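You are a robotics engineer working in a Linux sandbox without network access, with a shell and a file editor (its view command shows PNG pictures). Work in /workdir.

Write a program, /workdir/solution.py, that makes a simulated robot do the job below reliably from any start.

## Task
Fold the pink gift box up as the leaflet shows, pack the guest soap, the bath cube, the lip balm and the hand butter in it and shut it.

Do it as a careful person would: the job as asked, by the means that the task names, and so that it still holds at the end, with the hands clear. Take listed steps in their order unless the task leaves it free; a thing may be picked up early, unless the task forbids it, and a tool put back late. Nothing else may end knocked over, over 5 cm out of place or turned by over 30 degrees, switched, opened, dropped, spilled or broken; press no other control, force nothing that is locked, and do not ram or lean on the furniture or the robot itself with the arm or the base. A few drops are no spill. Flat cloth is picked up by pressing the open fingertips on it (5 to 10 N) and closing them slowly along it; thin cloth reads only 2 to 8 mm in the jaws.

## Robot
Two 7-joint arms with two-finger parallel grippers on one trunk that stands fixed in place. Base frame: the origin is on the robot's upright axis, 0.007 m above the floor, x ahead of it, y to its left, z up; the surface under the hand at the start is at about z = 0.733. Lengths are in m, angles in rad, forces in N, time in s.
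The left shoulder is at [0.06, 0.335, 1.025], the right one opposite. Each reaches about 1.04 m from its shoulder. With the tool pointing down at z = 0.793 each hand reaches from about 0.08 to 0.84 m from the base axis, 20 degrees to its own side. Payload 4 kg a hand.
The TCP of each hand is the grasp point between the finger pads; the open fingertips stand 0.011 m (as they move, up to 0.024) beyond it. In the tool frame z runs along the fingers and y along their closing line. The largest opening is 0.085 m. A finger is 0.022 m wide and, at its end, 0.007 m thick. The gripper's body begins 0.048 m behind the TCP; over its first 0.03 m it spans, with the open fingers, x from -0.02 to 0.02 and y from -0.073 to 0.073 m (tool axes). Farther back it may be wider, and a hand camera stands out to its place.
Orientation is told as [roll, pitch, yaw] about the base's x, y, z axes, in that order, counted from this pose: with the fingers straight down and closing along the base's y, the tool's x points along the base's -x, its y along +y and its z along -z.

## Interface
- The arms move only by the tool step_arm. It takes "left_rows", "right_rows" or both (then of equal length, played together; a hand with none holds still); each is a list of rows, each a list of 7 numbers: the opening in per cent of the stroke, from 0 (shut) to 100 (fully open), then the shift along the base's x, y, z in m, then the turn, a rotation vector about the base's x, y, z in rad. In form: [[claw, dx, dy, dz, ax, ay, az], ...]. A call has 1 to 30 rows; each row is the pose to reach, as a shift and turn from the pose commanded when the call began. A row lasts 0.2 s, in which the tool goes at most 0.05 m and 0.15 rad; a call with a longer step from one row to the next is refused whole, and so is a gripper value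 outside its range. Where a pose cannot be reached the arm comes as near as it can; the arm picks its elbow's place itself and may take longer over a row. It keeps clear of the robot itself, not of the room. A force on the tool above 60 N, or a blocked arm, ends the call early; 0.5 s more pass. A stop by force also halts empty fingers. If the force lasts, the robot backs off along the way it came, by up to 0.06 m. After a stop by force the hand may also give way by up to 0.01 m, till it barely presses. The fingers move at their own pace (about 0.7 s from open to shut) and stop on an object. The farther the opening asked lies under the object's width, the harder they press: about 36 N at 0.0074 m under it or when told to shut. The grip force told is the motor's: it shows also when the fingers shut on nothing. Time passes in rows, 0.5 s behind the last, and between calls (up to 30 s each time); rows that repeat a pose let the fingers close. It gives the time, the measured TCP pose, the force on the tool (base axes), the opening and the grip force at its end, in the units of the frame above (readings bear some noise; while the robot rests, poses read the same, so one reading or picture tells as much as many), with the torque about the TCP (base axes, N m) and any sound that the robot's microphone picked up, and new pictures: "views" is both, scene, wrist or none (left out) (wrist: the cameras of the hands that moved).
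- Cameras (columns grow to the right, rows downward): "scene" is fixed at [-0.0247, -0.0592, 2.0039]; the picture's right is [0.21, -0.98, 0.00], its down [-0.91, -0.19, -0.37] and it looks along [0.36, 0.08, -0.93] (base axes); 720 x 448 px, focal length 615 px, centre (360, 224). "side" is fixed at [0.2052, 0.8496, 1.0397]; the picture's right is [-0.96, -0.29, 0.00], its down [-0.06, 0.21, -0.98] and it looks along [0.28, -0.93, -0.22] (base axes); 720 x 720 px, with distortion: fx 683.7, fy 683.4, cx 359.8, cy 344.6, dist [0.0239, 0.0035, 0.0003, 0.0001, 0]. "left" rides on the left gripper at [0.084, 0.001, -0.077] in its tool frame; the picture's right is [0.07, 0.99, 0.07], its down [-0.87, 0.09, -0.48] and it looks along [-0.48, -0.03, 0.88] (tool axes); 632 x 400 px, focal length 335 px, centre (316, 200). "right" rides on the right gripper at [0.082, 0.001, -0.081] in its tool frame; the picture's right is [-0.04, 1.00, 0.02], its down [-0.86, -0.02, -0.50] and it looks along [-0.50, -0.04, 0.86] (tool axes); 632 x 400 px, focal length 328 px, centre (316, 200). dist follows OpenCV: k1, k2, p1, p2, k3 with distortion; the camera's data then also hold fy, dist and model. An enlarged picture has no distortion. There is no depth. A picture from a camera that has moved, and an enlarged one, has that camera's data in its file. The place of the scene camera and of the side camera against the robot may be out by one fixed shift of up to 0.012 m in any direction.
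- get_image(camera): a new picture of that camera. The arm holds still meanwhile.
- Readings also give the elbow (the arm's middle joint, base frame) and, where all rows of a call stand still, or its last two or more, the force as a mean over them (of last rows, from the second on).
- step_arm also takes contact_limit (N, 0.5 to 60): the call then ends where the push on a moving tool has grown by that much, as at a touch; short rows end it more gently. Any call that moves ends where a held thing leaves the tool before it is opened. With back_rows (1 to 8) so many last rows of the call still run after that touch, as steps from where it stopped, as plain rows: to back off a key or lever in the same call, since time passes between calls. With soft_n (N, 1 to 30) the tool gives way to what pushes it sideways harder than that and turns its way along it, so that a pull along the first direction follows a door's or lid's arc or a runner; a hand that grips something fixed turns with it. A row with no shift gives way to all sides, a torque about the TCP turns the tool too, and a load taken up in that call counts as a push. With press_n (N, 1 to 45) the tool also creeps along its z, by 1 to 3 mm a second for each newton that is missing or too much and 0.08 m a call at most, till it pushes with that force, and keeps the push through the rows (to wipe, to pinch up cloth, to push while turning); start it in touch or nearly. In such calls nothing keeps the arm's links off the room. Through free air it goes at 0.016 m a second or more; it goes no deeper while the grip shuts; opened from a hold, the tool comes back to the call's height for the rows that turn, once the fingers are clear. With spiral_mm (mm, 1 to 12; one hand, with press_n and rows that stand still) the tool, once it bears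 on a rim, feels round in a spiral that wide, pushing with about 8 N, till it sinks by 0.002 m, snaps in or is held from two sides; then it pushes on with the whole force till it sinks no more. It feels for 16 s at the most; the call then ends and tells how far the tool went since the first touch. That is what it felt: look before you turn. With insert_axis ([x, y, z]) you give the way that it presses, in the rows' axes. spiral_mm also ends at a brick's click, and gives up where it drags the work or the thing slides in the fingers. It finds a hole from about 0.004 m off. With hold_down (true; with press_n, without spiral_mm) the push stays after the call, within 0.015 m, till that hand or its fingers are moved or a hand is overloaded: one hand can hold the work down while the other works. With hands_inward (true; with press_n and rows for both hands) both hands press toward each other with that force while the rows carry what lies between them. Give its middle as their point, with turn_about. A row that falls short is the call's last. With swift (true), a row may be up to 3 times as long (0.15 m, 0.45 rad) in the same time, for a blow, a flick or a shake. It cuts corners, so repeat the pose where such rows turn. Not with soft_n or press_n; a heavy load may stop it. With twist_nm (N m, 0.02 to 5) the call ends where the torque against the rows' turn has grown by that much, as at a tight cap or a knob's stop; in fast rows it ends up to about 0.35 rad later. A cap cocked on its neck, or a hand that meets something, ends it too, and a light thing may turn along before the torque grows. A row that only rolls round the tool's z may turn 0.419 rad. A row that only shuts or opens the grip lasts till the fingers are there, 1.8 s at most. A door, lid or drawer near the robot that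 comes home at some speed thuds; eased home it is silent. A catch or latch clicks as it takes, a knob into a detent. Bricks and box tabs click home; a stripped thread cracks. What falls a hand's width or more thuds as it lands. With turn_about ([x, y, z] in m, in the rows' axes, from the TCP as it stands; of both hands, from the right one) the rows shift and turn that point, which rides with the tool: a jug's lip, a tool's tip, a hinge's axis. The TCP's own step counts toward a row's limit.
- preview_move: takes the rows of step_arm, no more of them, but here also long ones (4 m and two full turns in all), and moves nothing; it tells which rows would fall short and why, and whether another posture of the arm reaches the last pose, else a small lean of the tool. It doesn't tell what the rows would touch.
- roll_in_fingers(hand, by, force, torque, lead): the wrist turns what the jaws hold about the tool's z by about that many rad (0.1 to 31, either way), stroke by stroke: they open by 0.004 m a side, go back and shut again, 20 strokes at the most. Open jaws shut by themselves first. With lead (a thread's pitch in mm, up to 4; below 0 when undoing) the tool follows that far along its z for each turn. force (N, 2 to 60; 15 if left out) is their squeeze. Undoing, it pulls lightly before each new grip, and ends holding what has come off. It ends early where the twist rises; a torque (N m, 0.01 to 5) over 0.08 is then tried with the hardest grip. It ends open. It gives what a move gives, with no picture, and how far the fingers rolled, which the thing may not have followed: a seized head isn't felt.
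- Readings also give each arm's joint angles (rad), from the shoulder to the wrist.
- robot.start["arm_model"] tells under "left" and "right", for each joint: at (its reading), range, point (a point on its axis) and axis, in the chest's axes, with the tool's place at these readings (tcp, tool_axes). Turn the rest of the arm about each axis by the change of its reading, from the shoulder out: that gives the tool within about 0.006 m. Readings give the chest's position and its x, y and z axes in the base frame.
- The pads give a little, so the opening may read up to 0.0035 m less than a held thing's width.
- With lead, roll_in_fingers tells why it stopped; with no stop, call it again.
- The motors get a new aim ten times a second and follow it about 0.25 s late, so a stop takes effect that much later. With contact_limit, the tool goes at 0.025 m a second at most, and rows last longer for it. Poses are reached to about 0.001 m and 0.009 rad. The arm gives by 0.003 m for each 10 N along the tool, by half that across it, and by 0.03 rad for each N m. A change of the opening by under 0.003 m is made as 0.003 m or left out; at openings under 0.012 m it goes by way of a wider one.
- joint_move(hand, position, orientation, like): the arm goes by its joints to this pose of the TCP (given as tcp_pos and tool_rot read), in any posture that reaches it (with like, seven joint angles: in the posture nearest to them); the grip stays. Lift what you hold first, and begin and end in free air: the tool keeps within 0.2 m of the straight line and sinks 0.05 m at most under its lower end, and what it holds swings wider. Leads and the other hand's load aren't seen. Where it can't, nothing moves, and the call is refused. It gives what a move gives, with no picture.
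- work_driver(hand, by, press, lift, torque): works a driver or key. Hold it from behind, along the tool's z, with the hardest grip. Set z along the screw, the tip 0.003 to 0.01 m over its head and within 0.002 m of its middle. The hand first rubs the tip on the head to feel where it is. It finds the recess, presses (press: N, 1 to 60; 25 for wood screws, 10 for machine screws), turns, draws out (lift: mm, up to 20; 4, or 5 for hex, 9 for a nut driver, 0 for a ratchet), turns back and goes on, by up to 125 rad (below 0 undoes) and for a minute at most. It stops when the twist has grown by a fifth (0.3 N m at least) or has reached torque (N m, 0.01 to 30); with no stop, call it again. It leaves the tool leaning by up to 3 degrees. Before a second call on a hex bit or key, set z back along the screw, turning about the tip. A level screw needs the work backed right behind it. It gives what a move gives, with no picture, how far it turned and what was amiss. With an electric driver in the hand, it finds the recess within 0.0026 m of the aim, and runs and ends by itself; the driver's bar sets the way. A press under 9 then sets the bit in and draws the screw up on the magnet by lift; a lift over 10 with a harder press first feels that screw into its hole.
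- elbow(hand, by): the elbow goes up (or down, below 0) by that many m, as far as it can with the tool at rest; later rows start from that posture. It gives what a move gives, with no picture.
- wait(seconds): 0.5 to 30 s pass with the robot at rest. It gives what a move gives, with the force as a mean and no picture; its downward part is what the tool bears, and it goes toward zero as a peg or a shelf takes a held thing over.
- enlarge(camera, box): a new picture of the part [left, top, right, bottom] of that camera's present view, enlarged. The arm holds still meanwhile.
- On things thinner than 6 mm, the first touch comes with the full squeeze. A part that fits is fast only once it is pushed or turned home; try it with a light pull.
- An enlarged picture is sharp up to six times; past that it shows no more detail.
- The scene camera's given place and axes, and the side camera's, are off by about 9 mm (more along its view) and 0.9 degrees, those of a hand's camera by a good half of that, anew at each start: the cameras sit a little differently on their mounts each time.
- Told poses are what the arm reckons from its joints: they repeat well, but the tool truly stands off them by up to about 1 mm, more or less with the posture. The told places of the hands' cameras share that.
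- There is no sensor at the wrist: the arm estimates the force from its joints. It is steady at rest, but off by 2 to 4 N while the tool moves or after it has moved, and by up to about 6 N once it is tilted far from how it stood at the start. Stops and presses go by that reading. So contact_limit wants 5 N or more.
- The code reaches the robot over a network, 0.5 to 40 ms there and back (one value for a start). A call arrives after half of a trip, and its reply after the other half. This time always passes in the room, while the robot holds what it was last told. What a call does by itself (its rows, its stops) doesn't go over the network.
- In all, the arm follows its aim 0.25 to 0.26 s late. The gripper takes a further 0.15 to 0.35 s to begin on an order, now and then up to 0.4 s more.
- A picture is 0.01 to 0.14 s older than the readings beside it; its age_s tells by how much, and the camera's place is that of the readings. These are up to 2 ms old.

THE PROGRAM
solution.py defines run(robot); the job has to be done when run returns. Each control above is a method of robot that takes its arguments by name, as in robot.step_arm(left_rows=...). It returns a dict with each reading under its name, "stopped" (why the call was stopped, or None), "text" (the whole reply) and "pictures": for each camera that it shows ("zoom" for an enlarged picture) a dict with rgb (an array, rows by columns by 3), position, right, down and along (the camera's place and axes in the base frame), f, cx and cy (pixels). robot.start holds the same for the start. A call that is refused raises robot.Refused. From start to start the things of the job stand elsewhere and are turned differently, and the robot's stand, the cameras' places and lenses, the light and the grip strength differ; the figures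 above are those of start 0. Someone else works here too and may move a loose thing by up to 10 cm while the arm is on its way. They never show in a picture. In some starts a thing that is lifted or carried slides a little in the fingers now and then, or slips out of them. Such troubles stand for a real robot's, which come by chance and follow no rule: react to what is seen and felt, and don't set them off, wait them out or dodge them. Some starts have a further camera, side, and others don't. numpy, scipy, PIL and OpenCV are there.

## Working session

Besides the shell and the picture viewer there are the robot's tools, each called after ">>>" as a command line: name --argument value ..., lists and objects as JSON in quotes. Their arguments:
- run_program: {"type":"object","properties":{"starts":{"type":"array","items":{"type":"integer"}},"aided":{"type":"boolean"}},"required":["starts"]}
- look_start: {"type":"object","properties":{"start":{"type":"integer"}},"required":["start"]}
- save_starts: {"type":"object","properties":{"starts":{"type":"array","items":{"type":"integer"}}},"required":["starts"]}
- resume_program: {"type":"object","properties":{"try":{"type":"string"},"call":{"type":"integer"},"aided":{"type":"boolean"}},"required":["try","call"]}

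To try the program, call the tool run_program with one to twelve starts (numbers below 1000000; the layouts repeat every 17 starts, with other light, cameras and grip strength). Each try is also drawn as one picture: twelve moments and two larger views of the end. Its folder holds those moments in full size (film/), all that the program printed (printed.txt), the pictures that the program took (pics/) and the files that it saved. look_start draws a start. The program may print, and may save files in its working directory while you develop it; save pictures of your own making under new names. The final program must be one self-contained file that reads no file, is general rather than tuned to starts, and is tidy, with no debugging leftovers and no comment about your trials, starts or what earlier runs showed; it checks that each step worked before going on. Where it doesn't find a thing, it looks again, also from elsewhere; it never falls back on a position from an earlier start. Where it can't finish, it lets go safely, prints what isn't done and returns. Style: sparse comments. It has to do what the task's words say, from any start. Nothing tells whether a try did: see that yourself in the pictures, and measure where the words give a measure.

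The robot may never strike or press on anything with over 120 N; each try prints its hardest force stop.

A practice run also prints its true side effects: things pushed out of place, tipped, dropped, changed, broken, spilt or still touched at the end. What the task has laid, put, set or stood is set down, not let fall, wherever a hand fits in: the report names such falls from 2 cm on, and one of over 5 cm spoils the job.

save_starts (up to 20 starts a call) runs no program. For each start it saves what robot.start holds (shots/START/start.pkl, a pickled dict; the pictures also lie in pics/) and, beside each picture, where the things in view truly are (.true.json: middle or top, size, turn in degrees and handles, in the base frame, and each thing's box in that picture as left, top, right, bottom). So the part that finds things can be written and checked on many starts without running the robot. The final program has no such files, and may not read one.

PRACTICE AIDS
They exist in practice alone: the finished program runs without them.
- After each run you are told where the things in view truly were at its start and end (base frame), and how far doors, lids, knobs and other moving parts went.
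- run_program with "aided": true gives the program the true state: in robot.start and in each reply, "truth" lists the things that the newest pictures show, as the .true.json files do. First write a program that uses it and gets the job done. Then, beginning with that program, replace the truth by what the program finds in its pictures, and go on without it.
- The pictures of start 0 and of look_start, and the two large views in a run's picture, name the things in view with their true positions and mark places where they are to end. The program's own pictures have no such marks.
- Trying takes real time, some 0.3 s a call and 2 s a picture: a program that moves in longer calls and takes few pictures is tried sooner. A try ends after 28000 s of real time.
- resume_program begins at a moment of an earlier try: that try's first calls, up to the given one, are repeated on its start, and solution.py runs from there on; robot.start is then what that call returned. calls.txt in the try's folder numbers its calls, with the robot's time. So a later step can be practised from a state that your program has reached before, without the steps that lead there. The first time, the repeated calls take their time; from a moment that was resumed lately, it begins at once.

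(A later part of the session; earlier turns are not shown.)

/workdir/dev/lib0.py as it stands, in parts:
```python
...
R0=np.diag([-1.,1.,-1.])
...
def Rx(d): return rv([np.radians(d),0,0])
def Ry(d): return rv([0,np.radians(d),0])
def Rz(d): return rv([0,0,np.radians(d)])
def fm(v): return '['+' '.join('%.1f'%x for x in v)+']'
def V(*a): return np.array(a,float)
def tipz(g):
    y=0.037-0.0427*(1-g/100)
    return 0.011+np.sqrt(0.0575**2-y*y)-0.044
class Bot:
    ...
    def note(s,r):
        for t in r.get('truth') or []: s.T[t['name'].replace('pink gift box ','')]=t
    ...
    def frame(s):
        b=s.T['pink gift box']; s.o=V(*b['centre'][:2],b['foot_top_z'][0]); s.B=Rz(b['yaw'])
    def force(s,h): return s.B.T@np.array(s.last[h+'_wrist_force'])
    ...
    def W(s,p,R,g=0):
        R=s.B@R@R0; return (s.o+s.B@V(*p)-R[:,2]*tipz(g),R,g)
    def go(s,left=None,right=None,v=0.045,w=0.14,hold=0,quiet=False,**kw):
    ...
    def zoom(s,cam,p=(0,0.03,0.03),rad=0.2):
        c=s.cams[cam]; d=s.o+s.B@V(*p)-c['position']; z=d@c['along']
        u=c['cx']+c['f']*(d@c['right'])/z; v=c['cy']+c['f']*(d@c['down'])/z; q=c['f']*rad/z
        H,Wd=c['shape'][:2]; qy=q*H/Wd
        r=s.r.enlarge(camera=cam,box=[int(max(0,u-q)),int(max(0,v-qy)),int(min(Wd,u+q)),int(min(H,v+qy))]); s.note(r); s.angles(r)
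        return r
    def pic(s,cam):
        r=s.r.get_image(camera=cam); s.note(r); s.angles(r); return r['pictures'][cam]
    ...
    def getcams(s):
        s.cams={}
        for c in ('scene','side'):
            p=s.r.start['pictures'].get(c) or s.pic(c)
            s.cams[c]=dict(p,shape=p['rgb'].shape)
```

View /tmp/m.png

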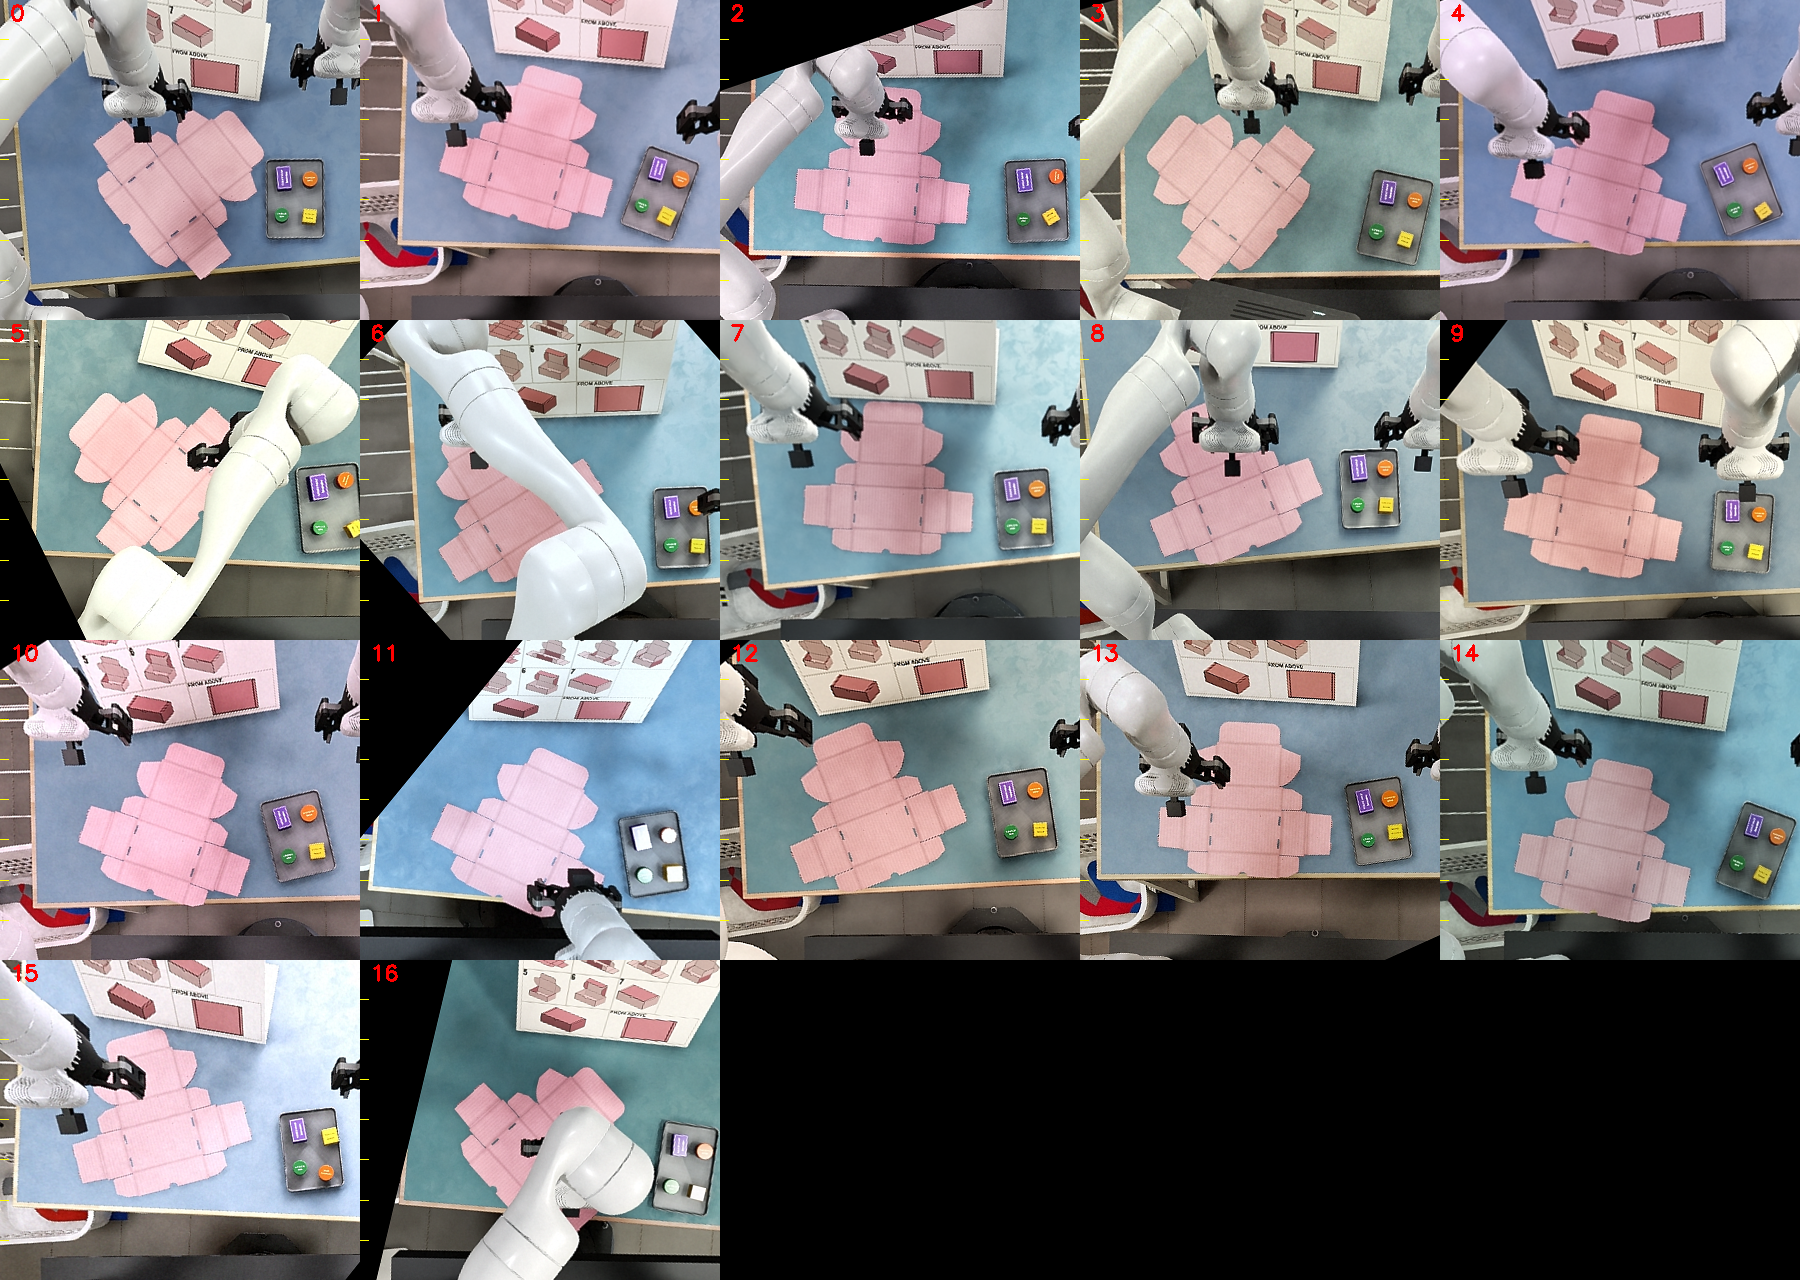

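```bash
cd /workdir; cat > dev/e1.py <<'E'
def run(robot):
    b=Bot(robot); b.frame(); b.getcams(); W=b.W
    o0=b.o.copy(); y0=b.T['pink gift box']['yaw']
    def two(o,yaw,z):
        d={}
        for h,sx in (('left',-1),('right',1)):
            R=Rz(-90)@Ry(20*sx)@Rz(90)@R0
            d[h]=(o+Rz(yaw)@V(.12*sx,0,z)-R[:,2]*tipz(0),R,0)
        return d
    b.go(**two(o0,y0,.1)); b.go(**two(o0,y0,.012))
    b.go(**two(o0,y0,.0005),v=.004,hold=2)
    o1=o0+V(-.01,.02,0)
    ws=[two(o0+(o1-o0)*t,y0+(-90-y0)*t,.0005) for t in np.linspace(0,1,11)[1:]]
    b.go(left=[w['left'] for w in ws],right=[w['right'] for w in ws],v=.015)
    b.go(**two(o1,-90,.06)); b.zoom('scene'); print(o1,b.T['pink gift box'])
    b.frame()
    RL=Ry(-40)@Rz(180)
    def pad(y,z,al,g=35,X=.03):
        R=Rx(al)@Ry(15)@Rz(0)
        return W(V(X,y,z)+R@V(0,g*.000425,0)-R@V(.011,0,0),R,g)
    b.go(left=W((.02,.08,.03),RL),right=pad(-.118,.05,10))
    b.go(left=W((.02,.08,-.002),RL),right=pad(-.118,.0025,10),v=.008,hold=2)
    b.zoom('side',(.0,-.03,.05),.15)
    def arc(a,L):
        e=V(0,.054,.0015)+Rx(-a)@V(0,-L,-.0003); return pad(e[1],e[2],10)
    b.go(right=[arc(0,.172),arc(0,.154)],v=.004,hold=1)
    b.go(right=[arc(a,.154) for a in (1,2,3)],v=.004)
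    b.zoom('side',(.0,-.1,.01),.05)
E
cat dev/lib0.py dev/e1.py > solution.py; sed -n 1,30p runs/012_start1/printed.txt; tail -22 runs/012_start1/solution.py
```

```text
t 7.7 w10 l [39.8 15.3 5.2] e[-0.2 0.3 13.2] F[-3.7 -5.0 26.1] g0.0 | r [40.6 -103.9 3.3] e[0.6 -0.6 0.2] F[0.5 0.5 -0.4] g30.0 =[0.0 0.0 1.0]-106.0/0
   truth =[-0.0 7.3 1.0]-106.0/0
t 9.2 w15 l [39.2 21.4 5.1] e[-0.8 6.4 13.1] F[-3.2 2.7 23.4] g0.0 | r [39.3 -87.6 3.4] e[-0.7 -8.3 0.3] F[0.2 -8.5 2.3] g31.2 =[-0.0 7.3 1.0]-106.0/0
t 11.5 w20 r [40.3 -63.4 46.4] e[0.3 -0.4 -0.0] F[0.9 1.0 1.5] g30.0 =[0.4 9.5 1.0]-106.0/0 fw=7.9
    for a in (5,10,15,20,25,30,40,50):
        t=np.radians(a); u=V(-np.cos(t),np.sin(t)); n=V(np.sin(t),np.cos(t))
        p=V(-.054,.0005)+u*(.056-.016)+n*min(.005,a*.0004)
        p[1]+=.006*np.sin(t)
        way.append(pad(*p,10+max(0,a-10)*.5))
    b.go(right=way,v=.01)
    if b.T['front wall']['now']<10: return
    b.frame()
    def arc(a,L=.044,al=35):
        e=V(0,-.054,.0015)+Rx(-a)@V(0,-L,-.0015)
        return pad(e[1],e[2],min(al,max(-5,100-a)) if a<100 else 10)
    b.go(right=[arc(35,.060),arc(20,.064),arc(8,.06)],v=.01); b.frame()
    b.go(right=[arc(8)],v=.01)
    lo=8
    for top in (60,80,100,115,130,145):
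        b.go(right=[arc(x) for x in np.linspace(lo,top,6)],v=.015,hold=2,quiet=True);b.show()
        if top==130: b.zoom('side',(.05,-.05,.03),.1)
        lo=top*.6-20
        b.go(right=[arc(x) for x in np.linspace(top-10,lo,6)],v=.03)
    b.last=robot.wait(seconds=5); b.angles()
    b.last=robot.wait(seconds=10); b.angles()
    b.zoom('side',(.05,-.05,.03),.1)
```

```bash
cd /workdir; python3 - <<'E'
s=open('dev/e1.py').read()
s=s.replace("R=Rx(al)@Ry(15)@Rz(0)","R=Rx(al)").replace("-R@V(.011,0,0)","").replace("-.118,.0025","-.118,.0012")
s=s.replace("""    b.zoom('side',(.0,-.03,.05),.15)\n""","")
s=s.replace("""    b.zoom('side',(.0,-.1,.01),.05)\n""","""    b.go(right=[arc(a,.154) for a in (6,9,12,15,18)],v=.012)
    b.go(right=[arc(18,.18)],v=.02)
    b.zoom('side',(.0,-.0,.04),.16)\n""")
open('dev/e1.py','w').write(s)
E
cat dev/lib0.py dev/e1.py > solution.py
```

```text
(no output)
```

>>> run_program --starts '[0]' --aided true

```text
start 0: the program ran to its end; ended at 21 s after 13 calls; force stops 0; side effects: gift box back is still touched; picture: runs/015_start0/film.png
truly, at the start (base frame, m): pink gift box middle [0.401, 0.168, 0.735], turned -143.0 degrees; guest soap middle [0.443, -0.129, 0.747], turned 4.0 degrees; pink gift box inside top [0.404, 0.165, 0.736], turned -143.0 degrees; bath cube middle [0.348, -0.189, 0.749], turned -96.0 degrees; lip balm middle [0.353, -0.122, 0.747], turned -90.0 degrees; hand butter middle [0.437, -0.191, 0.748], turned -90.0 degrees; pink gift box back wall middle [0.452, 0.102, 0.735], turned to -0.0 degrees (shut 90.0, open 0.0); gift tray middle [0.395, -0.156, 0.739], turned -90.0 degrees; pink gift box lid middle [0.502, 0.037, 0.735], turned to -0.0 degrees (shut 90.0, open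 0.0); pink gift box left back ear middle [0.539, 0.171, 0.735], turned to 0.0 degrees (shut 90.0, open 0.0); pink gift box right back ear middle [0.363, 0.035, 0.735], turned to 0.0 degrees (shut 90.0, open 0.0); pink gift box left outer wall middle [0.497, 0.241, 0.735], turned to -0.0 degrees (shut 90.0, open 0.0); pink gift box right outer wall middle [0.306, 0.095, 0.735], turned to -0.0 degrees (shut 90.0, open 0.0); pink gift box left lid wing middle [0.582, 0.098, 0.735], turned to 0.0 degrees (shut 90.0, open 0.0); pink gift box front wall middle [0.351, 0.233, 0.735], turned to 0.0 degrees (shut 90.0, open 0.0); pink gift box tuck flap middle [0.549, -0.024, 0.735], turned to -0.0 degrees (shut 90.0, open 0.0)
truly, at the end (base frame, m): pink gift box middle [0.39, 0.19, 0.735], turned -103.0 degrees; guest soap middle [0.443, -0.129, 0.747], turned 4.0 degrees; pink gift box inside top [0.393, 0.189, 0.736], turned -103.0 degrees; bath cube middle [0.348, -0.189, 0.749], turned -96.0 degrees; lip balm middle [0.353, -0.122, 0.747], turned -90.0 degrees; hand butter middle [0.437, -0.191, 0.748], turned -90.0 degrees; pink gift box back wall middle [0.47, 0.171, 0.735], turned to -0.0 degrees (shut 90.0, open 0.0); pink gift box lid middle [0.55, 0.153, 0.735], turned to 0.0 degrees (shut 90.0, open 0.0); pink gift box front wall middle [0.309, 0.209, 0.735], turned to -0.0 degrees (shut 90.0, open 0.0); pink gift box right back ear middle [0.444, 0.064, 0.735], turned to 0.0 degrees (shut 90.0, open 0.0); pink gift box right front ear middle [0.285, 0.101, 0.735], turned to 0.0 degrees (shut 90.0, open 0.0); pink gift box left back ear middle [0.494, 0.28, 0.735], turned to 0.0 degrees (shut 90.0, open 0.0); pink gift box right lid wing middle [0.527, 0.055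, 0.735], turned to 0.0 degrees (shut 90.0, open 0.0); pink gift box left lid wing middle [0.573, 0.251, 0.735], turned to 0.0 degrees (shut 90.0, open 0.0); pink gift box right outer wall middle [0.362, 0.074, 0.735], turned to 0.0 degrees (shut 90.0, open 0.0); pink gift box left outer wall middle [0.417, 0.307, 0.735], turned to 0.0 degrees (shut 90.0, open 0.0)
truly, parts that move: pink gift box back wall turns from 90 (shut) to 0 (open) degrees: -0 at the start, -0 to -0 on the way, -0 at the end; pink gift box lid turns from 90 (shut) to 0 (open) degrees: -0 at the start, -0 to -0 on the way, 0 at the end; pink gift box left back ear turns from 90 (shut) to 0 (open) degrees: 0 at the start, 0 to 0 on the way, 0 at the end; pink gift box right back ear turns from 90 (shut) to 0 (open) degrees: 0 at the start, 0 to 0 on the way, 0 at the end; pink gift box left outer wall turns from 90 (shut) to 0 (open) degrees: -0 at the start, -0 to -0 on the way, 0 at the end; pink gift box right outer wall turns from 90 (shut) to 0 (open) degrees: -0 at the start, -0 to -0 on the way, 0 at the end; pink gift box left lid wing turns from 90 (shut) to 0 (open) degrees: 0 at the start, 0 to 0 on the way, 0 at the end; pink gift box front wall turns from 90 (shut) to 0 (open) degrees: 0 at the start, 0 to 0 on the way, -0 at the end
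t 3.1 w4 l [-119.8 0.0 99.9] e[0.2 0.0 -0.1] F[-1.1 -0.6 0.9] g0.0 | r [120.0 1.2 99.4] e[-0.0 1.2 -0.6] F[0.9 -0.3 0.2] g0.0 =[0.0 0.0 2.0]-143.0/0
t 4.8 w5 l [-119.2 -0.3 11.9] e[0.8 -0.3 -0.1] F[-0.7 -0.6 0.4] g0.0 | r [120.4 0.5 11.8] e[0.4 0.5 -0.2] F[1.2 -0.8 0.4] g0.0 =[0.0 0.0 2.0]-143.0/0
t 6.3 w8 l [-119.9 0.1 3.6] e[0.1 0.1 3.1] F[-1.1 -0.5 9.2] g0.0 | r [120.1 0.3 3.3] e[0.1 0.3 2.8] F[2.8 -0.4 6.6] g0.0 =[0.0 0.0 2.0]-143.0/0
t 8.8 w18 l [-78.4 -115.3 3.5] e[-2.2 2.5 3.0] F[-4.3 4.5 8.2] g0.0 | r [68.7 72.5 3.4] e[0.5 -1.3 2.9] F[2.7 -1.5 7.3] g0.0 =[-5.1 -25.0 2.0]-103.0/0
t 9.7 w19 l [-76.4 -117.7 60.4] e[-0.1 0.2 0.4] F[-1.3 1.8 -1.8] g0.0 | r [68.6 74.4 60.8] e[0.5 0.5 0.8] F[1.1 0.1 0.4] g0.0 =[-3.7 -24.8 2.0]-103.0/0
   truth =[-3.7 -24.8 2.0]-103.0/0
[0.391 0.188 0.733] {'name': 'pink gift box', 'centre': [0.389, 0.19, 0.735], 'size': [0.181, 0.108, 0.003], 'yaw': -103.0, 'tilt': 0, 'foot_top_z': [0.733, 0.736]}
t 12.9 w24 l [20.1 80.4 29.9] e[0.1 0.4 -0.1] F[-0.7 3.7 -0.2] g0.0 | r [30.1 -103.5 52.1] e[0.1 -0.1 -0.5] F[0.7 0.1 1.0] g29.9 =[0.0 0.0 2.0]-103.0/0
t 15.2 w27 l [19.8 80.3 9.6] e[-0.2 0.3 11.6] F[-3.4 -2.8 25.7] g0.0 | r [30.3 -104.0 3.9] e[0.3 -0.7 0.1] F[1.0 0.2 0.4] g29.9 =[0.0 0.0 2.0]-103.0/0
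t 17.1 w31 r [30.0 -86.2 5.9] e[-0.0 -0.9 2.1] F[1.8 -2.4 2.7] g29.9 =[0.0 0.0 2.0]-103.0/0
t 18.2 w33 r [30.0 -85.3 11.8] e[-0.0 -0.1 -0.0] F[1.2 0.1 0.2] g29.9 =[-0.2 1.0 2.0]-103.0/0
t 19.9 w37 r [29.6 -77.8 51.8] e[-0.4 0.1 0.4] F[1.6 -0.8 -0.4] g29.9 =[-0.2 1.0 2.0]-103.0/0
t 20.8 w38 r [30.2 -102.5 59.3] e[0.2 0.1 -0.1] F[1.9 0.3 0.0] g29.9 =[-0.2 1.0 2.0]-103.0/0
   truth =[-0.2 1.0 2.0]-103.0/0
```

View /workdir/runs/015_start0/film.png

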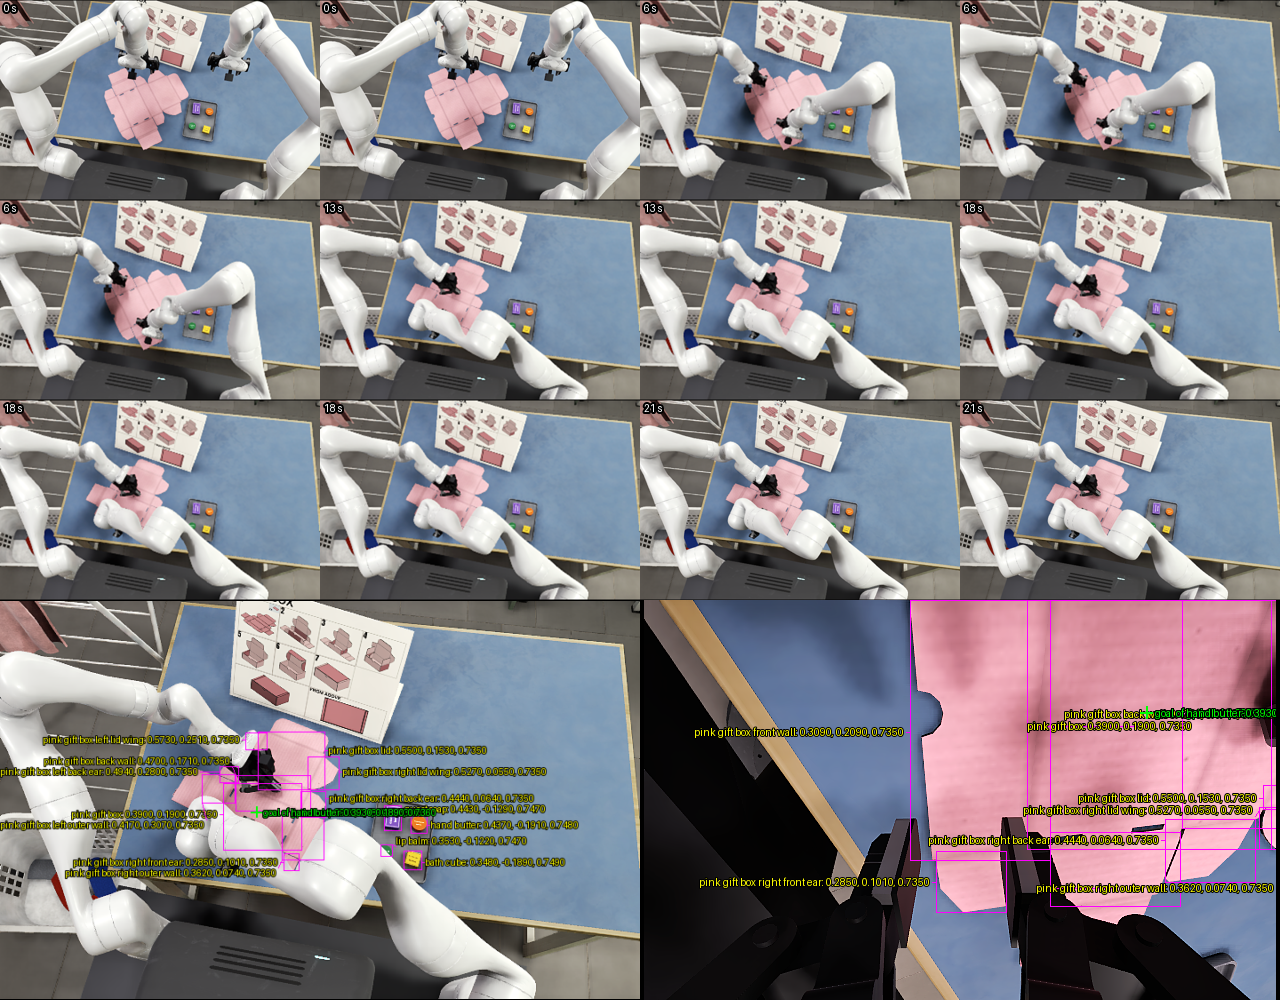

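```bash
cd /workdir; cat runs/015_start0/calls.txt; grep -n "def run" -A22 runs/012_start1/solution.py; grep -n "def run" -A25 runs/011_start1/solution.py; cat runs/011_start1/printed.txt | head -20
```

```text
1 3.1 s step_arm
2 4.8 s step_arm
3 6.3 s step_arm
4 8.8 s step_arm
5 9.7 s step_arm
6 9.7 s enlarge
7 12.9 s step_arm
8 15.2 s step_arm
9 17.1 s step_arm
10 18.2 s step_arm
11 19.9 s step_arm
12 20.8 s step_arm
13 20.8 s enlarge
82:def run(robot):
83-    b=Bot(robot); b.frame(); b.getcams(); W=b.W
84-    Rh=Rx(-15)@Ry(-35)@Rz(90); X=.04
85-    def pad(y,z,al,g=35):
86-        R=Rx(al)@Rz(0)
87-        return W(V(X,y,z)+R@V(0,.0426*g/100,0),R,g)
88-    b.go(right=pad(-.12,.1,12),left=W((-.1,0.04,.2),Rh),quiet=True)
89-    b.go(left=W((X,0.015,.014),Rh),right=pad(-.118,.004,10),quiet=True)
90-    r=b.go(left=W((X,0.015,-.008),Rh),right=pad(-.118,.0005,10),v=.005,hold=1)
91-    b.go(right=pad(-.094,.0005,10),v=.005,quiet=True); b.pic('right'); b.show()
92-    way=[]
93-    for a in (5,10,15,20,25,30,40,50):
94-        t=np.radians(a); u=V(-np.cos(t),np.sin(t)); n=V(np.sin(t),np.cos(t))
95-        p=V(-.054,.0005)+u*(.056-.016)+n*min(.005,a*.0004)
96-        p[1]+=.006*np.sin(t)
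97-        way.append(pad(*p,10+max(0,a-10)*.5))
98-    b.go(right=way,v=.01)
99-    if b.T['front wall']['now']<10: return
100-    b.frame()
101-    def arc(a,L=.044,al=35):
102-        e=V(0,-.054,.0015)+Rx(-a)@V(0,-L,-.0015)
103-        return pad(e[1],e[2],min(al,max(-5,100-a)) if a<100 else 10)
104-    b.go(right=[arc(35,.060),arc(20,.064),arc(8,.06)],v=.01); b.frame()
82:def run(robot):
83-    b=Bot(robot); b.frame(); b.getcams(); W=b.W
84-    Rh=Rx(-10)@Ry(-35)@Rz(90); X=.04
85-    def pad(y,z,al,g=35):
86-        R=Rx(al)@Rz(0)
87-        return W(V(X,y,z)+R@V(0,.0426*g/100,0),R,g)
88-    b.go(right=pad(-.12,.1,12),left=W((-.1,0.04,.2),Rh),quiet=True)
89-    b.go(left=W((X,0.045,.012),Rh),right=pad(-.118,.004,10),quiet=True)
90-    r=b.go(left=W((X,0.045,-.011),Rh),right=pad(-.118,.0005,10),v=.005,hold=1)
91-    b.go(right=pad(-.091,.0005,10),v=.005,quiet=True); b.pic('right'); b.show()
92-    for a in (5,10,15,20,25,30,40,50):
93-        t=np.radians(a); u=V(-np.cos(t),np.sin(t)); n=V(np.sin(t),np.cos(t))
94-        p=V(-.054,.0005)+u*(.056-.019)+n*min(.005,a*.0004)
95-        p[1]+=.010*np.sin(t)
96-        b.go(right=pad(*p,10+max(0,a-10)*.5),hold=1,v=.004)
97-    b.zoom('side',(.05,-.08,.02),.07)
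98-    if b.T['front wall']['now']<10: return
99-    def arc(a,L=.046,al=35):
100-        e=V(0,-.054,.0015)+Rx(-a)@V(0,-L,-.0015)
101-        return pad(e[1],e[2],al)
102-    b.go(right=[arc(45,.066),arc(10,.07)],v=.01)
103-    b.go(right=[arc(10)],v=.01)
104-    for top in (60,80,100,120,135):
105-        b.go(right=[arc(x) for x in np.linspace(30,top,6)],v=.015,quiet=True);b.show()
106-        if top==120: b.zoom('side',(.05,-.05,.03),.1)
107-        b.go(right=[arc(x) for x in np.linspace(top-10,20,6)],v=.03)
t 7.5 w9 l [39.0 45.5 4.4] e[-1.0 0.5 15.4] F[-5.0 -7.2 28.4] g0.0 | r [40.1 -103.6 3.3] e[0.1 -0.3 0.2] F[0.6 0.8 0.5] g30.0 =[1.0 0.3 1.0]-106.0/0
   truth =[0.7 8.5 1.0]-106.0/0
t 9.2 w14 l [38.4 51.4 4.4] e[-1.6 6.4 15.4] F[-4.6 3.3 26.0] g0.0 | r [39.8 -86.5 3.4] e[-0.2 -10.1 0.3] F[0.3 -11.1 2.9] g31.5 =[0.7 8.5 1.0]-106.0/0
t 10.4 w16 r [40.0 -86.3 7.4] e[-0.0 -10.3 -1.8] F[-0.7 -11.6 -1.6] g31.5 =[0.7 8.5 1.0]-106.0/0 fw=3.5
t 11.5 w19 r [40.4 -85.4 13.5] e[0.4 -10.3 -1.7] F[1.6 -11.9 -1.3] g31.5 =[0.7 8.5 3.0]-105.0/2 bw=1.6 fw=5.3
t 12.6 w21 r [40.0 -84.4 18.7] e[-0.0 -10.5 -2.0] F[0.3 -10.6 -0.2] g31.5 =[0.7 8.5 4.0]-105.0/3 bw=2.8 fw=6.8
t 13.7 w24 r [40.2 -83.6 24.0] e[0.2 -10.9 -1.1] F[3.7 -12.8 -0.4] g31.5 =[0.4 9.5 5.0]-105.0/4 bw=3.8 fw=8.2 low=0.7 row=0.7
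t 14.6 w26 r [40.0 -83.0 28.0] e[-0.0 -11.8 -1.4] F[1.6 -11.7 -0.7] g31.5 =[0.4 9.5 6.0]-105.0/4 bw=4.5 fw=9.3 low=0.9 row=0.9
t 15.5 w28 r [39.8 -82.4 32.1] e[-0.2 -12.8 -1.3] F[1.7 -13.9 -0.9] g31.5 =[0.4 9.5 6.0]-106.0/5 bw=5.0 fw=11.3 low=1.0 row=1.0
t 16.6 w30 r [38.8 -76.4 41.0] e[-1.2 -10.8 0.1] F[0.7 -11.8 1.7] g31.5 =[0.1 10.4 3.0]-106.0/2 bw=1.7 fw=29.3 low=0.9 row=0.9
t 17.7 w33 r [38.9 -70.2 48.8] e[-1.1 -9.1 1.7] F[2.4 -11.6 4.4] g31.2 =[0.1 10.4 1.0]-106.0/0 fw=42.9 low=0.9 row=0.9
   truth =[0.1 10.4 1.0]-106.0/0 fw=42.9 low=0.9 row=0.9
t 20.1 w37 r [39.8 -111.4 20.6] e[-0.2 -0.4 -0.1] F[0.1 0.2 1.5] g30.0 =[0.4 9.5 1.0]-106.0/0 fw=16.8 low=0.9 row=0.9
t 21.2 w39 r [40.2 -87.5 16.4] e[0.2 -0.2 -0.2] F[0.8 0.2 0.1] g30.0 =[0.4 9.5 1.0]-106.0/0 fw=16.8 low=0.9 row=0.9
t 23.1 w43 l [38.3 53.1 4.8] e[-1.7 8.1 15.8] F[-3.7 5.8 26.2] g0.0 | r [40.8 -68.3 48.9] e[0.8 -2.2 -0.2] F[0.7 -3.4 0.3] g30.4 =[0.1 10.4 6.0]-106.0/5 bw=4.9 fw=37.3 low=0.9 row=0.9
t 24.8 w46 r [40.7 -85.6 24.5] e[0.7 -0.0 0.1] F[-1.3 1.3 0.5] g30.0 =[0.4 9.5 1.0]-106.0/0 fw=18.4 low=0.9 row=0.9
t 26.5 w49 l [38.3 52.8 4.3] e[-1.7 7.8 15.3] F[-3.6 5.1 25.7] g0.0 | r [40.5 -52.1 54.9] e[0.5 -0.9 -0.2] F[0.6 0.2 0.4] g30.0 =[0.4 9.5 1.0]-106.0/0 fw=18.4 low=0.8 row=0.8
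t 28.2 w52 r [40.6 -86.5 23.9] e[0.6 -1.0 -0.5] F[2.0 1.4 0.4] g30.0 =[0.4 9.5 1.0]-106.0/0 fw=11.3 low=0.8 row=0.8
t 29.9 w55 l [38.4 52.7 4.3] e[-1.6 7.7 15.3] F[-3.7 5.0 25.8] g0.0 | r [40.7 -35.4 55.9] e[0.7 -0.1 0.3] F[1.1 0.6 -2.0] g30.0 =[0.4 9.5 1.0]-106.0/0 fw=12.9 low=0.8 row=0.8
t 31.6 w58 r [40.2 -85.7 24.5] e[0.2 -0.2 0.1] F[0.5 0.2 1.0] g30.0 =[0.4 9.5 1.0]-106.0/0 fw=11.1 low=0.8 row=0.8
```

```bash
cd /workdir; cat > dev/e1.py <<'E'
def run(robot):
    b=Bot(robot); b.o=V(0,0,0); b.B=np.eye(3); b.getcams(); b.frame(); W=b.W
    o0=b.o.copy(); y0=b.T['pink gift box']['yaw']
    def two(o,yaw,z):
        d={}
        for h,sx in (('left',-1),('right',1)):
            R=Rz(-90)@Ry(20*sx)@Rz(90)@R0
            d[h]=(o+Rz(yaw)@V(.12*sx,0,z)-R[:,2]*tipz(0),R,0)
        return d
    b.go(**two(o0,y0,.0005),v=.004,hold=2)
    o1=o0+V(-.02,.02,0)
    for t in np.linspace(0,1,7)[1:]:
        print('%.0f'%(y0+(-90-y0)*t),end=' '); b.go(**two(o0+(o1-o0)*t,y0+(-90-y0)*t,.0005),v=.01)
    b.go(**two(o1,-90,.06))
    b.frame()
    RL=Ry(-40)@Rz(180)
    def pad(y,z,al=7,g=35,X=.03):
        R=Rx(al)
        return W(V(X,y,z)+R@V(0,g*.000425,0),R,g)
    b.go(left=W((.02,.08,.03),RL),right=pad(-.118,.03),quiet=True)
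    b.go(left=W((.02,.08,.002),RL),right=pad(-.118,-.0005),v=.008,hold=2)
    def arc(a,L):
        e=V(0,.054,.0007)+Rx(-a)@V(0,-L,-.0012); return pad(e[1],e[2])
    b.go(right=[arc(0,.172),arc(0,.154)],v=.004,hold=1)
    b.go(right=[arc(a,.154) for a in (1,2,3)],v=.004)
    b.go(right=[arc(a,.154) for a in (6,9)],v=.012)
    b.go(right=[arc(a,.154) for a in (12,15,18)],v=.012)
    b.go(right=[arc(18,.18)],v=.02)
E
cat dev/lib0.py dev/e1.py > solution.py
```

```text
(no output)
```

>>> resume_program --try "015_start0" --call 2 --aided true

```text
start 0: the program ran to its end; ended at 25 s after 17 calls; force stops 0; side effects: gift box back is still touched; picture: runs/016_start0/film.png
truly, at the start (base frame, m): pink gift box middle [0.401, 0.168, 0.735], turned -143.0 degrees; guest soap middle [0.443, -0.129, 0.747], turned 4.0 degrees; pink gift box inside top [0.404, 0.165, 0.736], turned -143.0 degrees; bath cube middle [0.348, -0.189, 0.749], turned -96.0 degrees; lip balm middle [0.353, -0.122, 0.747], turned -90.0 degrees; hand butter middle [0.437, -0.191, 0.748], turned -90.0 degrees; pink gift box back wall middle [0.452, 0.102, 0.735], turned to -0.0 degrees (shut 90.0, open 0.0); gift tray middle [0.395, -0.156, 0.739], turned -90.0 degrees; pink gift box lid middle [0.502, 0.037, 0.735], turned to -0.0 degrees (shut 90.0, open 0.0); pink gift box left back ear middle [0.539, 0.171, 0.735], turned to 0.0 degrees (shut 90.0, open 0.0); pink gift box right back ear middle [0.363, 0.035, 0.735], turned to 0.0 degrees (shut 90.0, open 0.0); pink gift box left outer wall middle [0.497, 0.241, 0.735], turned to -0.0 degrees (shut 90.0, open 0.0); pink gift box right outer wall middle [0.306, 0.095, 0.735], turned to -0.0 degrees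 (shut 90.0, open 0.0); pink gift box left lid wing middle [0.582, 0.098, 0.735], turned to 0.0 degrees (shut 90.0, open 0.0); pink gift box front wall middle [0.351, 0.233, 0.735], turned to 0.0 degrees (shut 90.0, open 0.0); pink gift box tuck flap middle [0.549, -0.024, 0.735], turned to -0.0 degrees (shut 90.0, open 0.0)
truly, at the end (base frame, m): pink gift box middle [0.388, 0.19, 0.735], turned -101.0 degrees; guest soap middle [0.443, -0.129, 0.747], turned 4.0 degrees; pink gift box inside top [0.392, 0.189, 0.736], turned -101.0 degrees; bath cube middle [0.348, -0.189, 0.749], turned -96.0 degrees; lip balm middle [0.353, -0.122, 0.747], turned -90.0 degrees; hand butter middle [0.437, -0.191, 0.748], turned -90.0 degrees; pink gift box back wall middle [0.47, 0.174, 0.735], turned to 0.2 degrees (shut 90.0, open 0.0); pink gift box front wall middle [0.307, 0.206, 0.735], turned to -0.1 degrees (shut 90.0, open 0.0); pink gift box lid middle [0.55, 0.158, 0.735], turned to 0.1 degrees (shut 90.0, open 0.0); pink gift box right back ear middle [0.447, 0.065, 0.735], turned to 0.1 degrees (shut 90.0, open 0.0); pink gift box right front ear middle [0.286, 0.097, 0.735], turned to -0.0 degrees (shut 90.0, open 0.0); pink gift box left back ear middle [0.49, 0.283, 0.735], turned to 0.0 degrees (shut 90.0, open 0.0); pink gift box right lid wing middle [0.53, 0.059, 0.735], turned to 0.0 degrees (shut 90.0, open 0.0); pink gift box left lid wing middle [0.57, 0.256, 0.735], turned to 0.1 degrees (shut 90.0, open 0.0); pink gift box right outer wall middle [0.365, 0.072, 0.735], turned to 0.1 degrees (shut 90.0, open 0.0); pink gift box left outer wall middle [0.412, 0.308, 0.735], turned to 0.1 degrees (shut 90.0, open 0.0)
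truly, parts that move: pink gift box back wall turns from 90 (shut) to 0 (open) degrees: -0 at the start, -0 to 14 on the way, 0.2 at the end; pink gift box lid turns from 90 (shut) to 0 (open) degrees: -0 at the start, -0 to 0.2 on the way, 0.1 at the end; pink gift box left back ear turns from 90 (shut) to 0 (open) degrees: 0 at the start, 0 to 0 on the way, 0 at the end; pink gift box right back ear turns from 90 (shut) to 0 (open) degrees: 0 at the start, 0 to 0.1 on the way, 0.1 at the end; pink gift box left outer wall turns from 90 (shut) to 0 (open) degrees: -0 at the start, -0 to 0.1 on the way, 0.1 at the end; pink gift box right outer wall turns from 90 (shut) to 0 (open) degrees: -0 at the start, -0 to 1.1 on the way, 0.1 at the end; pink gift box left lid wing turns from 90 (shut) to 0 (open) degrees: 0 at the start, 0 to 0.1 on the way, 0.1 at the end; pink gift box front wall turns from 90 (shut) to 0 (open) degrees: 0 at the start, -0.1 to 6.1 on the way, -0.1 at the end
   truth =[401.0 168.0 735.0]-143.0/0
   truth =[401.0 168.0 735.0]-143.0/0
t 6.3 w10 l [-120.1 -0.1 3.5] e[-0.1 -0.1 3.0] F[0.3 -0.8 8.6] g0.0 | r [119.9 -0.2 3.4] e[-0.1 -0.2 2.9] F[2.0 -0.8 5.9] g0.0 =[-0.8 0.6 2.0]-143.0/0
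-134 t 7.4 w13 l [-119.1 -20.6 4.0] e[-1.2 2.5 3.5] F[-0.8 4.5 3.9] g0.0 | r [118.7 11.6 3.6] e[-0.5 -2.2 3.1] F[1.1 -2.4 5.4] g0.0 =[-0.8 -4.4 2.0]-136.0/0
-125 t 8.5 w17 l [-114.9 -44.1 4.0] e[-1.8 1.6 3.5] F[-2.3 3.2 5.7] g0.0 | r [115.5 25.0 3.7] e[-0.1 -2.1 3.2] F[2.1 -1.8 5.6] g0.0 =[-1.6 -8.8 2.0]-129.0/0
-116 t 9.6 w20 l [-107.6 -65.6 3.7] e[-2.2 1.9 3.2] F[-1.9 5.1 5.3] g0.0 | r [109.2 37.2 3.6] e[-0.1 -2.3 3.1] F[2.9 -2.2 5.8] g0.0 =[-1.6 -13.8 2.0]-122.0/0
-108 t 10.7 w24 l [-97.4 -86.2 3.9] e[-2.2 1.9 3.4] F[-1.0 2.6 5.7] g0.0 | r [100.8 48.6 3.5] e[0.3 -2.2 3.0] F[2.1 -1.2 3.5] g0.0 =[-1.0 -18.0 2.0]-115.0/0
-99 t 11.8 w28 l [-85.3 -105.4 3.9] e[-2.5 1.6 3.4] F[-1.7 3.6 6.9] g0.0 | r [89.6 58.2 3.7] e[0.2 -2.1 3.2] F[1.4 -2.7 6.0] g0.0 =[-1.1 -23.0 2.0]-109.0/0
-90 t 12.9 w31 l [-71.4 -122.0 3.8] e[-3.1 1.8 3.3] F[-4.3 4.5 6.0] g0.0 | r [76.7 66.1 3.5] e[0.6 -1.7 3.0] F[2.9 -2.2 4.7] g0.0 =[-1.1 -28.0 2.0]-102.0/0
t 14.0 w33 l [-69.1 -124.0 60.5] e[-0.9 -0.2 0.5] F[-1.2 -0.6 -1.6] g0.0 | r [76.2 68.1 60.3] e[0.0 0.3 0.3] F[1.3 -0.1 -0.1] g0.0 =[-1.1 -28.0 2.0]-102.0/0
t 18.8 w40 l [19.8 80.4 9.5] e[-0.2 0.4 7.5] F[-2.6 -0.4 18.4] g0.0 | r [30.3 -103.1 2.2] e[0.3 0.2 0.9] F[0.3 -0.3 1.9] g29.9 =[0.0 0.0 2.0]-102.0/0
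t 20.7 w44 r [30.0 -91.9 2.0] e[0.0 -6.6 0.7] F[1.7 -8.3 0.1] g30.7 =[0.4 3.1 2.0]-101.0/0
t 21.8 w47 r [30.6 -91.6 8.3] e[0.6 -6.5 -1.1] F[1.2 -7.3 -0.7] g30.7 =[0.1 4.1 4.0]-101.0/2 bw=1.9 fw=0.7
t 22.7 w49 r [30.6 -89.8 24.2] e[0.6 -6.3 -1.2] F[1.8 -7.7 -0.5] g30.7 =[0.1 4.1 8.0]-101.0/7 bw=6.7 fw=3.1 row=1.1
t 23.8 w51 r [30.4 -84.3 48.5] e[0.4 -6.3 -0.4] F[0.9 -8.2 0.1] g30.7 =[0.9 5.3 15.0]-101.0/14 bw=14.0 fw=6.1 row=1.1
t 24.7 w53 r [30.4 -102.6 56.8] e[0.4 0.2 -0.1] F[1.1 -0.4 -0.8] g29.9 =[0.4 3.1 2.0]-101.0/0
```

```bash
cd /workdir; cat > dev/e1.py <<'E'
def run(robot):
    b=Bot(robot); b.o=V(0,0,0); b.B=np.eye(3); b.pic('right'); b.frame(); W=b.W
    X=.04
    def pad(y,z,al,g=0):
        R=Rx(al)@Rz(0)
        return W(V(X,y,z)+R@V(0,-.006,0),R,g)
    def arc(a,L=.042):
        e=V(0,-.054,.0015)+Rx(-a)@V(0,-L,-.0015)
        return pad(e[1],e[2],np.interp(a,[10,30,60,130,170],[20,35,45,45,35]))
    A=lambda: b.T['front wall']['now']
    b.go(right=[pad(-.125,.03,15),pad(-.12,.004,15)],v=.02,hold=3,quiet=True)
    b.go(right=[pad(-.109,.004,15),arc(12,.051),arc(25,.046)],v=.005,quiet=True)
    lo=25
    for top,wt in ((128,0),(128,2),(128,6),(128,20),(128,60),(100,0),(128,0)):
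        b.go(right=[arc(x) for x in np.linspace(lo,top,8)],v=.02,quiet=True); a=A(); fs=[fm(b.force('right'))]
        w=wt
        while w>0:
            b.last=robot.wait(seconds=min(w,30)); w-=30; fs.append(fm(b.force('right')))
        lo=50
        b.go(right=[arc(x) for x in np.linspace(top-5,lo,12)],v=.03,quiet=True)
        print(top,wt,a,A(),*fs)
    b.last=robot.wait(seconds=20); b.note(b.last); print(A())
E
cat dev/lib0.py dev/e1.py > solution.py
```

```text
(no output)
```

>>> resume_program --try "012_start1" --call 6 --aided true

```text
start 1: the program ran to its end; ended at 162 s after 23 calls; force stops 0; side effects: gift box is still touched; picture: runs/017_start1/film.png
truly, at the start (base frame, m): pink gift box middle [0.464, 0.179, 0.736], turned -106.0 degrees; guest soap middle [0.473, -0.147, 0.749], turned -16.0 degrees; pink gift box inside top [0.467, 0.178, 0.738], turned -106.0 degrees; bath cube middle [0.357, -0.168, 0.75], turned -116.0 degrees; lip balm middle [0.384, -0.109, 0.748], turned -110.0 degrees; hand butter middle [0.447, -0.203, 0.75], turned -110.0 degrees; pink gift box left outer wall middle [0.496, 0.294, 0.736], turned to -0.0 degrees (shut 90.0, open 0.0); pink gift box back wall middle [0.544, 0.156, 0.736], turned to -0.0 degrees (shut 90.0, open 0.0); pink gift box left back ear middle [0.573, 0.263, 0.736], turned to 0.0 degrees (shut 90.0, open 0.0); pink gift box left wall top middle [0.505, 0.325, 0.736], turned to 0.0 degrees (shut 90.0, open 0.0); pink gift box front wall middle [0.384, 0.201, 0.736], turned to 0.0 degrees (shut 90.0, open 0.0); pink gift box left front ear middle [0.416, 0.308, 0.736], turned to -0.0 degrees (shut 90.0, open 0.0); pink gift box left inner wall middle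 [0.514, 0.356, 0.736], turned to 0.0 degrees (shut 90.0, open 0.0); pink gift box left lid wing middle [0.65, 0.23, 0.736], turned to 0.0 degrees (shut 90.0, open 0.0); pink gift box lid middle [0.622, 0.134, 0.736], turned to -0.0 degrees (shut 90.0, open 0.0); pink gift box right outer wall middle [0.431, 0.063, 0.736], turned to -0.0 degrees (shut 90.0, open 0.0)
truly, at the end (base frame, m): pink gift box middle [0.475, 0.176, 0.736], turned -106.0 degrees; guest soap middle [0.473, -0.147, 0.749], turned -16.0 degrees; pink gift box inside top [0.479, 0.175, 0.738], turned -106.0 degrees; bath cube middle [0.357, -0.168, 0.75], turned -116.0 degrees; lip balm middle [0.384, -0.109, 0.748], turned -110.0 degrees; hand butter middle [0.447, -0.203, 0.75], turned -110.0 degrees; pink gift box front wall middle [0.415, 0.194, 0.764], turned to 72.4 degrees (shut 90.0, open 0.0); pink gift box back wall middle [0.555, 0.152, 0.736], turned to 0.0 degrees (shut 90.0, open 0.0); pink gift box right front ear middle [0.384, 0.087, 0.763], turned to 0.0 degrees (shut 90.0, open 0.0); pink gift box right outer wall middle [0.441, 0.061, 0.736], turned to 0.0 degrees (shut 90.0, open 0.0); pink gift box right back ear middle [0.522, 0.046, 0.736], turned to 0.1 degrees (shut 90.0, open 0.0); pink gift box right wall top middle [0.432, 0.03, 0.736], turned to -0.0 degrees (shut 90.0, open 0.0); pink gift box left outer wall middle [0.509, 0.291, 0.736], turned to 0.0 degrees (shut 90.0, open 0.0); pink gift box lid middle [0.633, 0.129, 0.736], turned to -0.0 degrees (shut 90.0, open 0.0); pink gift box left back ear middle [0.585, 0.259, 0.736], turned to 0.1 degrees (shut 90.0, open 0.0); pink gift box left front ear middle [0.446, 0.3, 0.763], turned to 0.0 degrees (shut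 90.0, open 0.0)
truly, parts that move: pink gift box left outer wall turns from 90 (shut) to 0 (open) degrees: -0 at the start, -0 to 0.1 on the way, 0 at the end; pink gift box back wall turns from 90 (shut) to 0 (open) degrees: -0 at the start, -0 to -0 on the way, 0 at the end; pink gift box left back ear turns from 90 (shut) to 0 (open) degrees: 0 at the start, 0 to 0.1 on the way, 0.1 at the end; pink gift box left wall top turns from 90 (shut) to 0 (open) degrees: 0 at the start, 0 to 0 on the way, 0 at the end; pink gift box front wall turns from 90 (shut) to 0 (open) degrees: 0 at the start, 0 to 122.5 on the way, 72.4 at the end; pink gift box left front ear turns from 90 (shut) to 0 (open) degrees: -0 at the start, -0 to -0 on the way, 0 at the end; pink gift box left inner wall turns from 90 (shut) to 0 (open) degrees: 0 at the start, 0 to 0 on the way, 0 at the end; pink gift box left lid wing turns from 90 (shut) to 0 (open) degrees: 0 at the start, 0 to 0 on the way, 0 at the end
   truth =[473.0 176.0 736.0]-106.0/0 fw=7.9
128 0 118.6 58.6 [1.8 -3.7 3.2]
128 2 120.6 67.1 [1.2 -2.0 3.7] [0.7 -1.8 3.6]
128 6 121.0 71.2 [1.8 -1.8 2.2] [1.6 -1.7 2.1]
128 20 121.7 72.1 [0.2 -3.0 2.2] [0.2 -2.9 2.1]
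128 60 122.0 72.4 [1.7 0.3 3.3] [1.7 0.3 3.2] [1.7 0.2 3.0]
100 0 94.7 72.4 [1.1 -1.3 0.3]
128 0 122.3 72.4 [1.0 -3.7 1.7]
72.4
```

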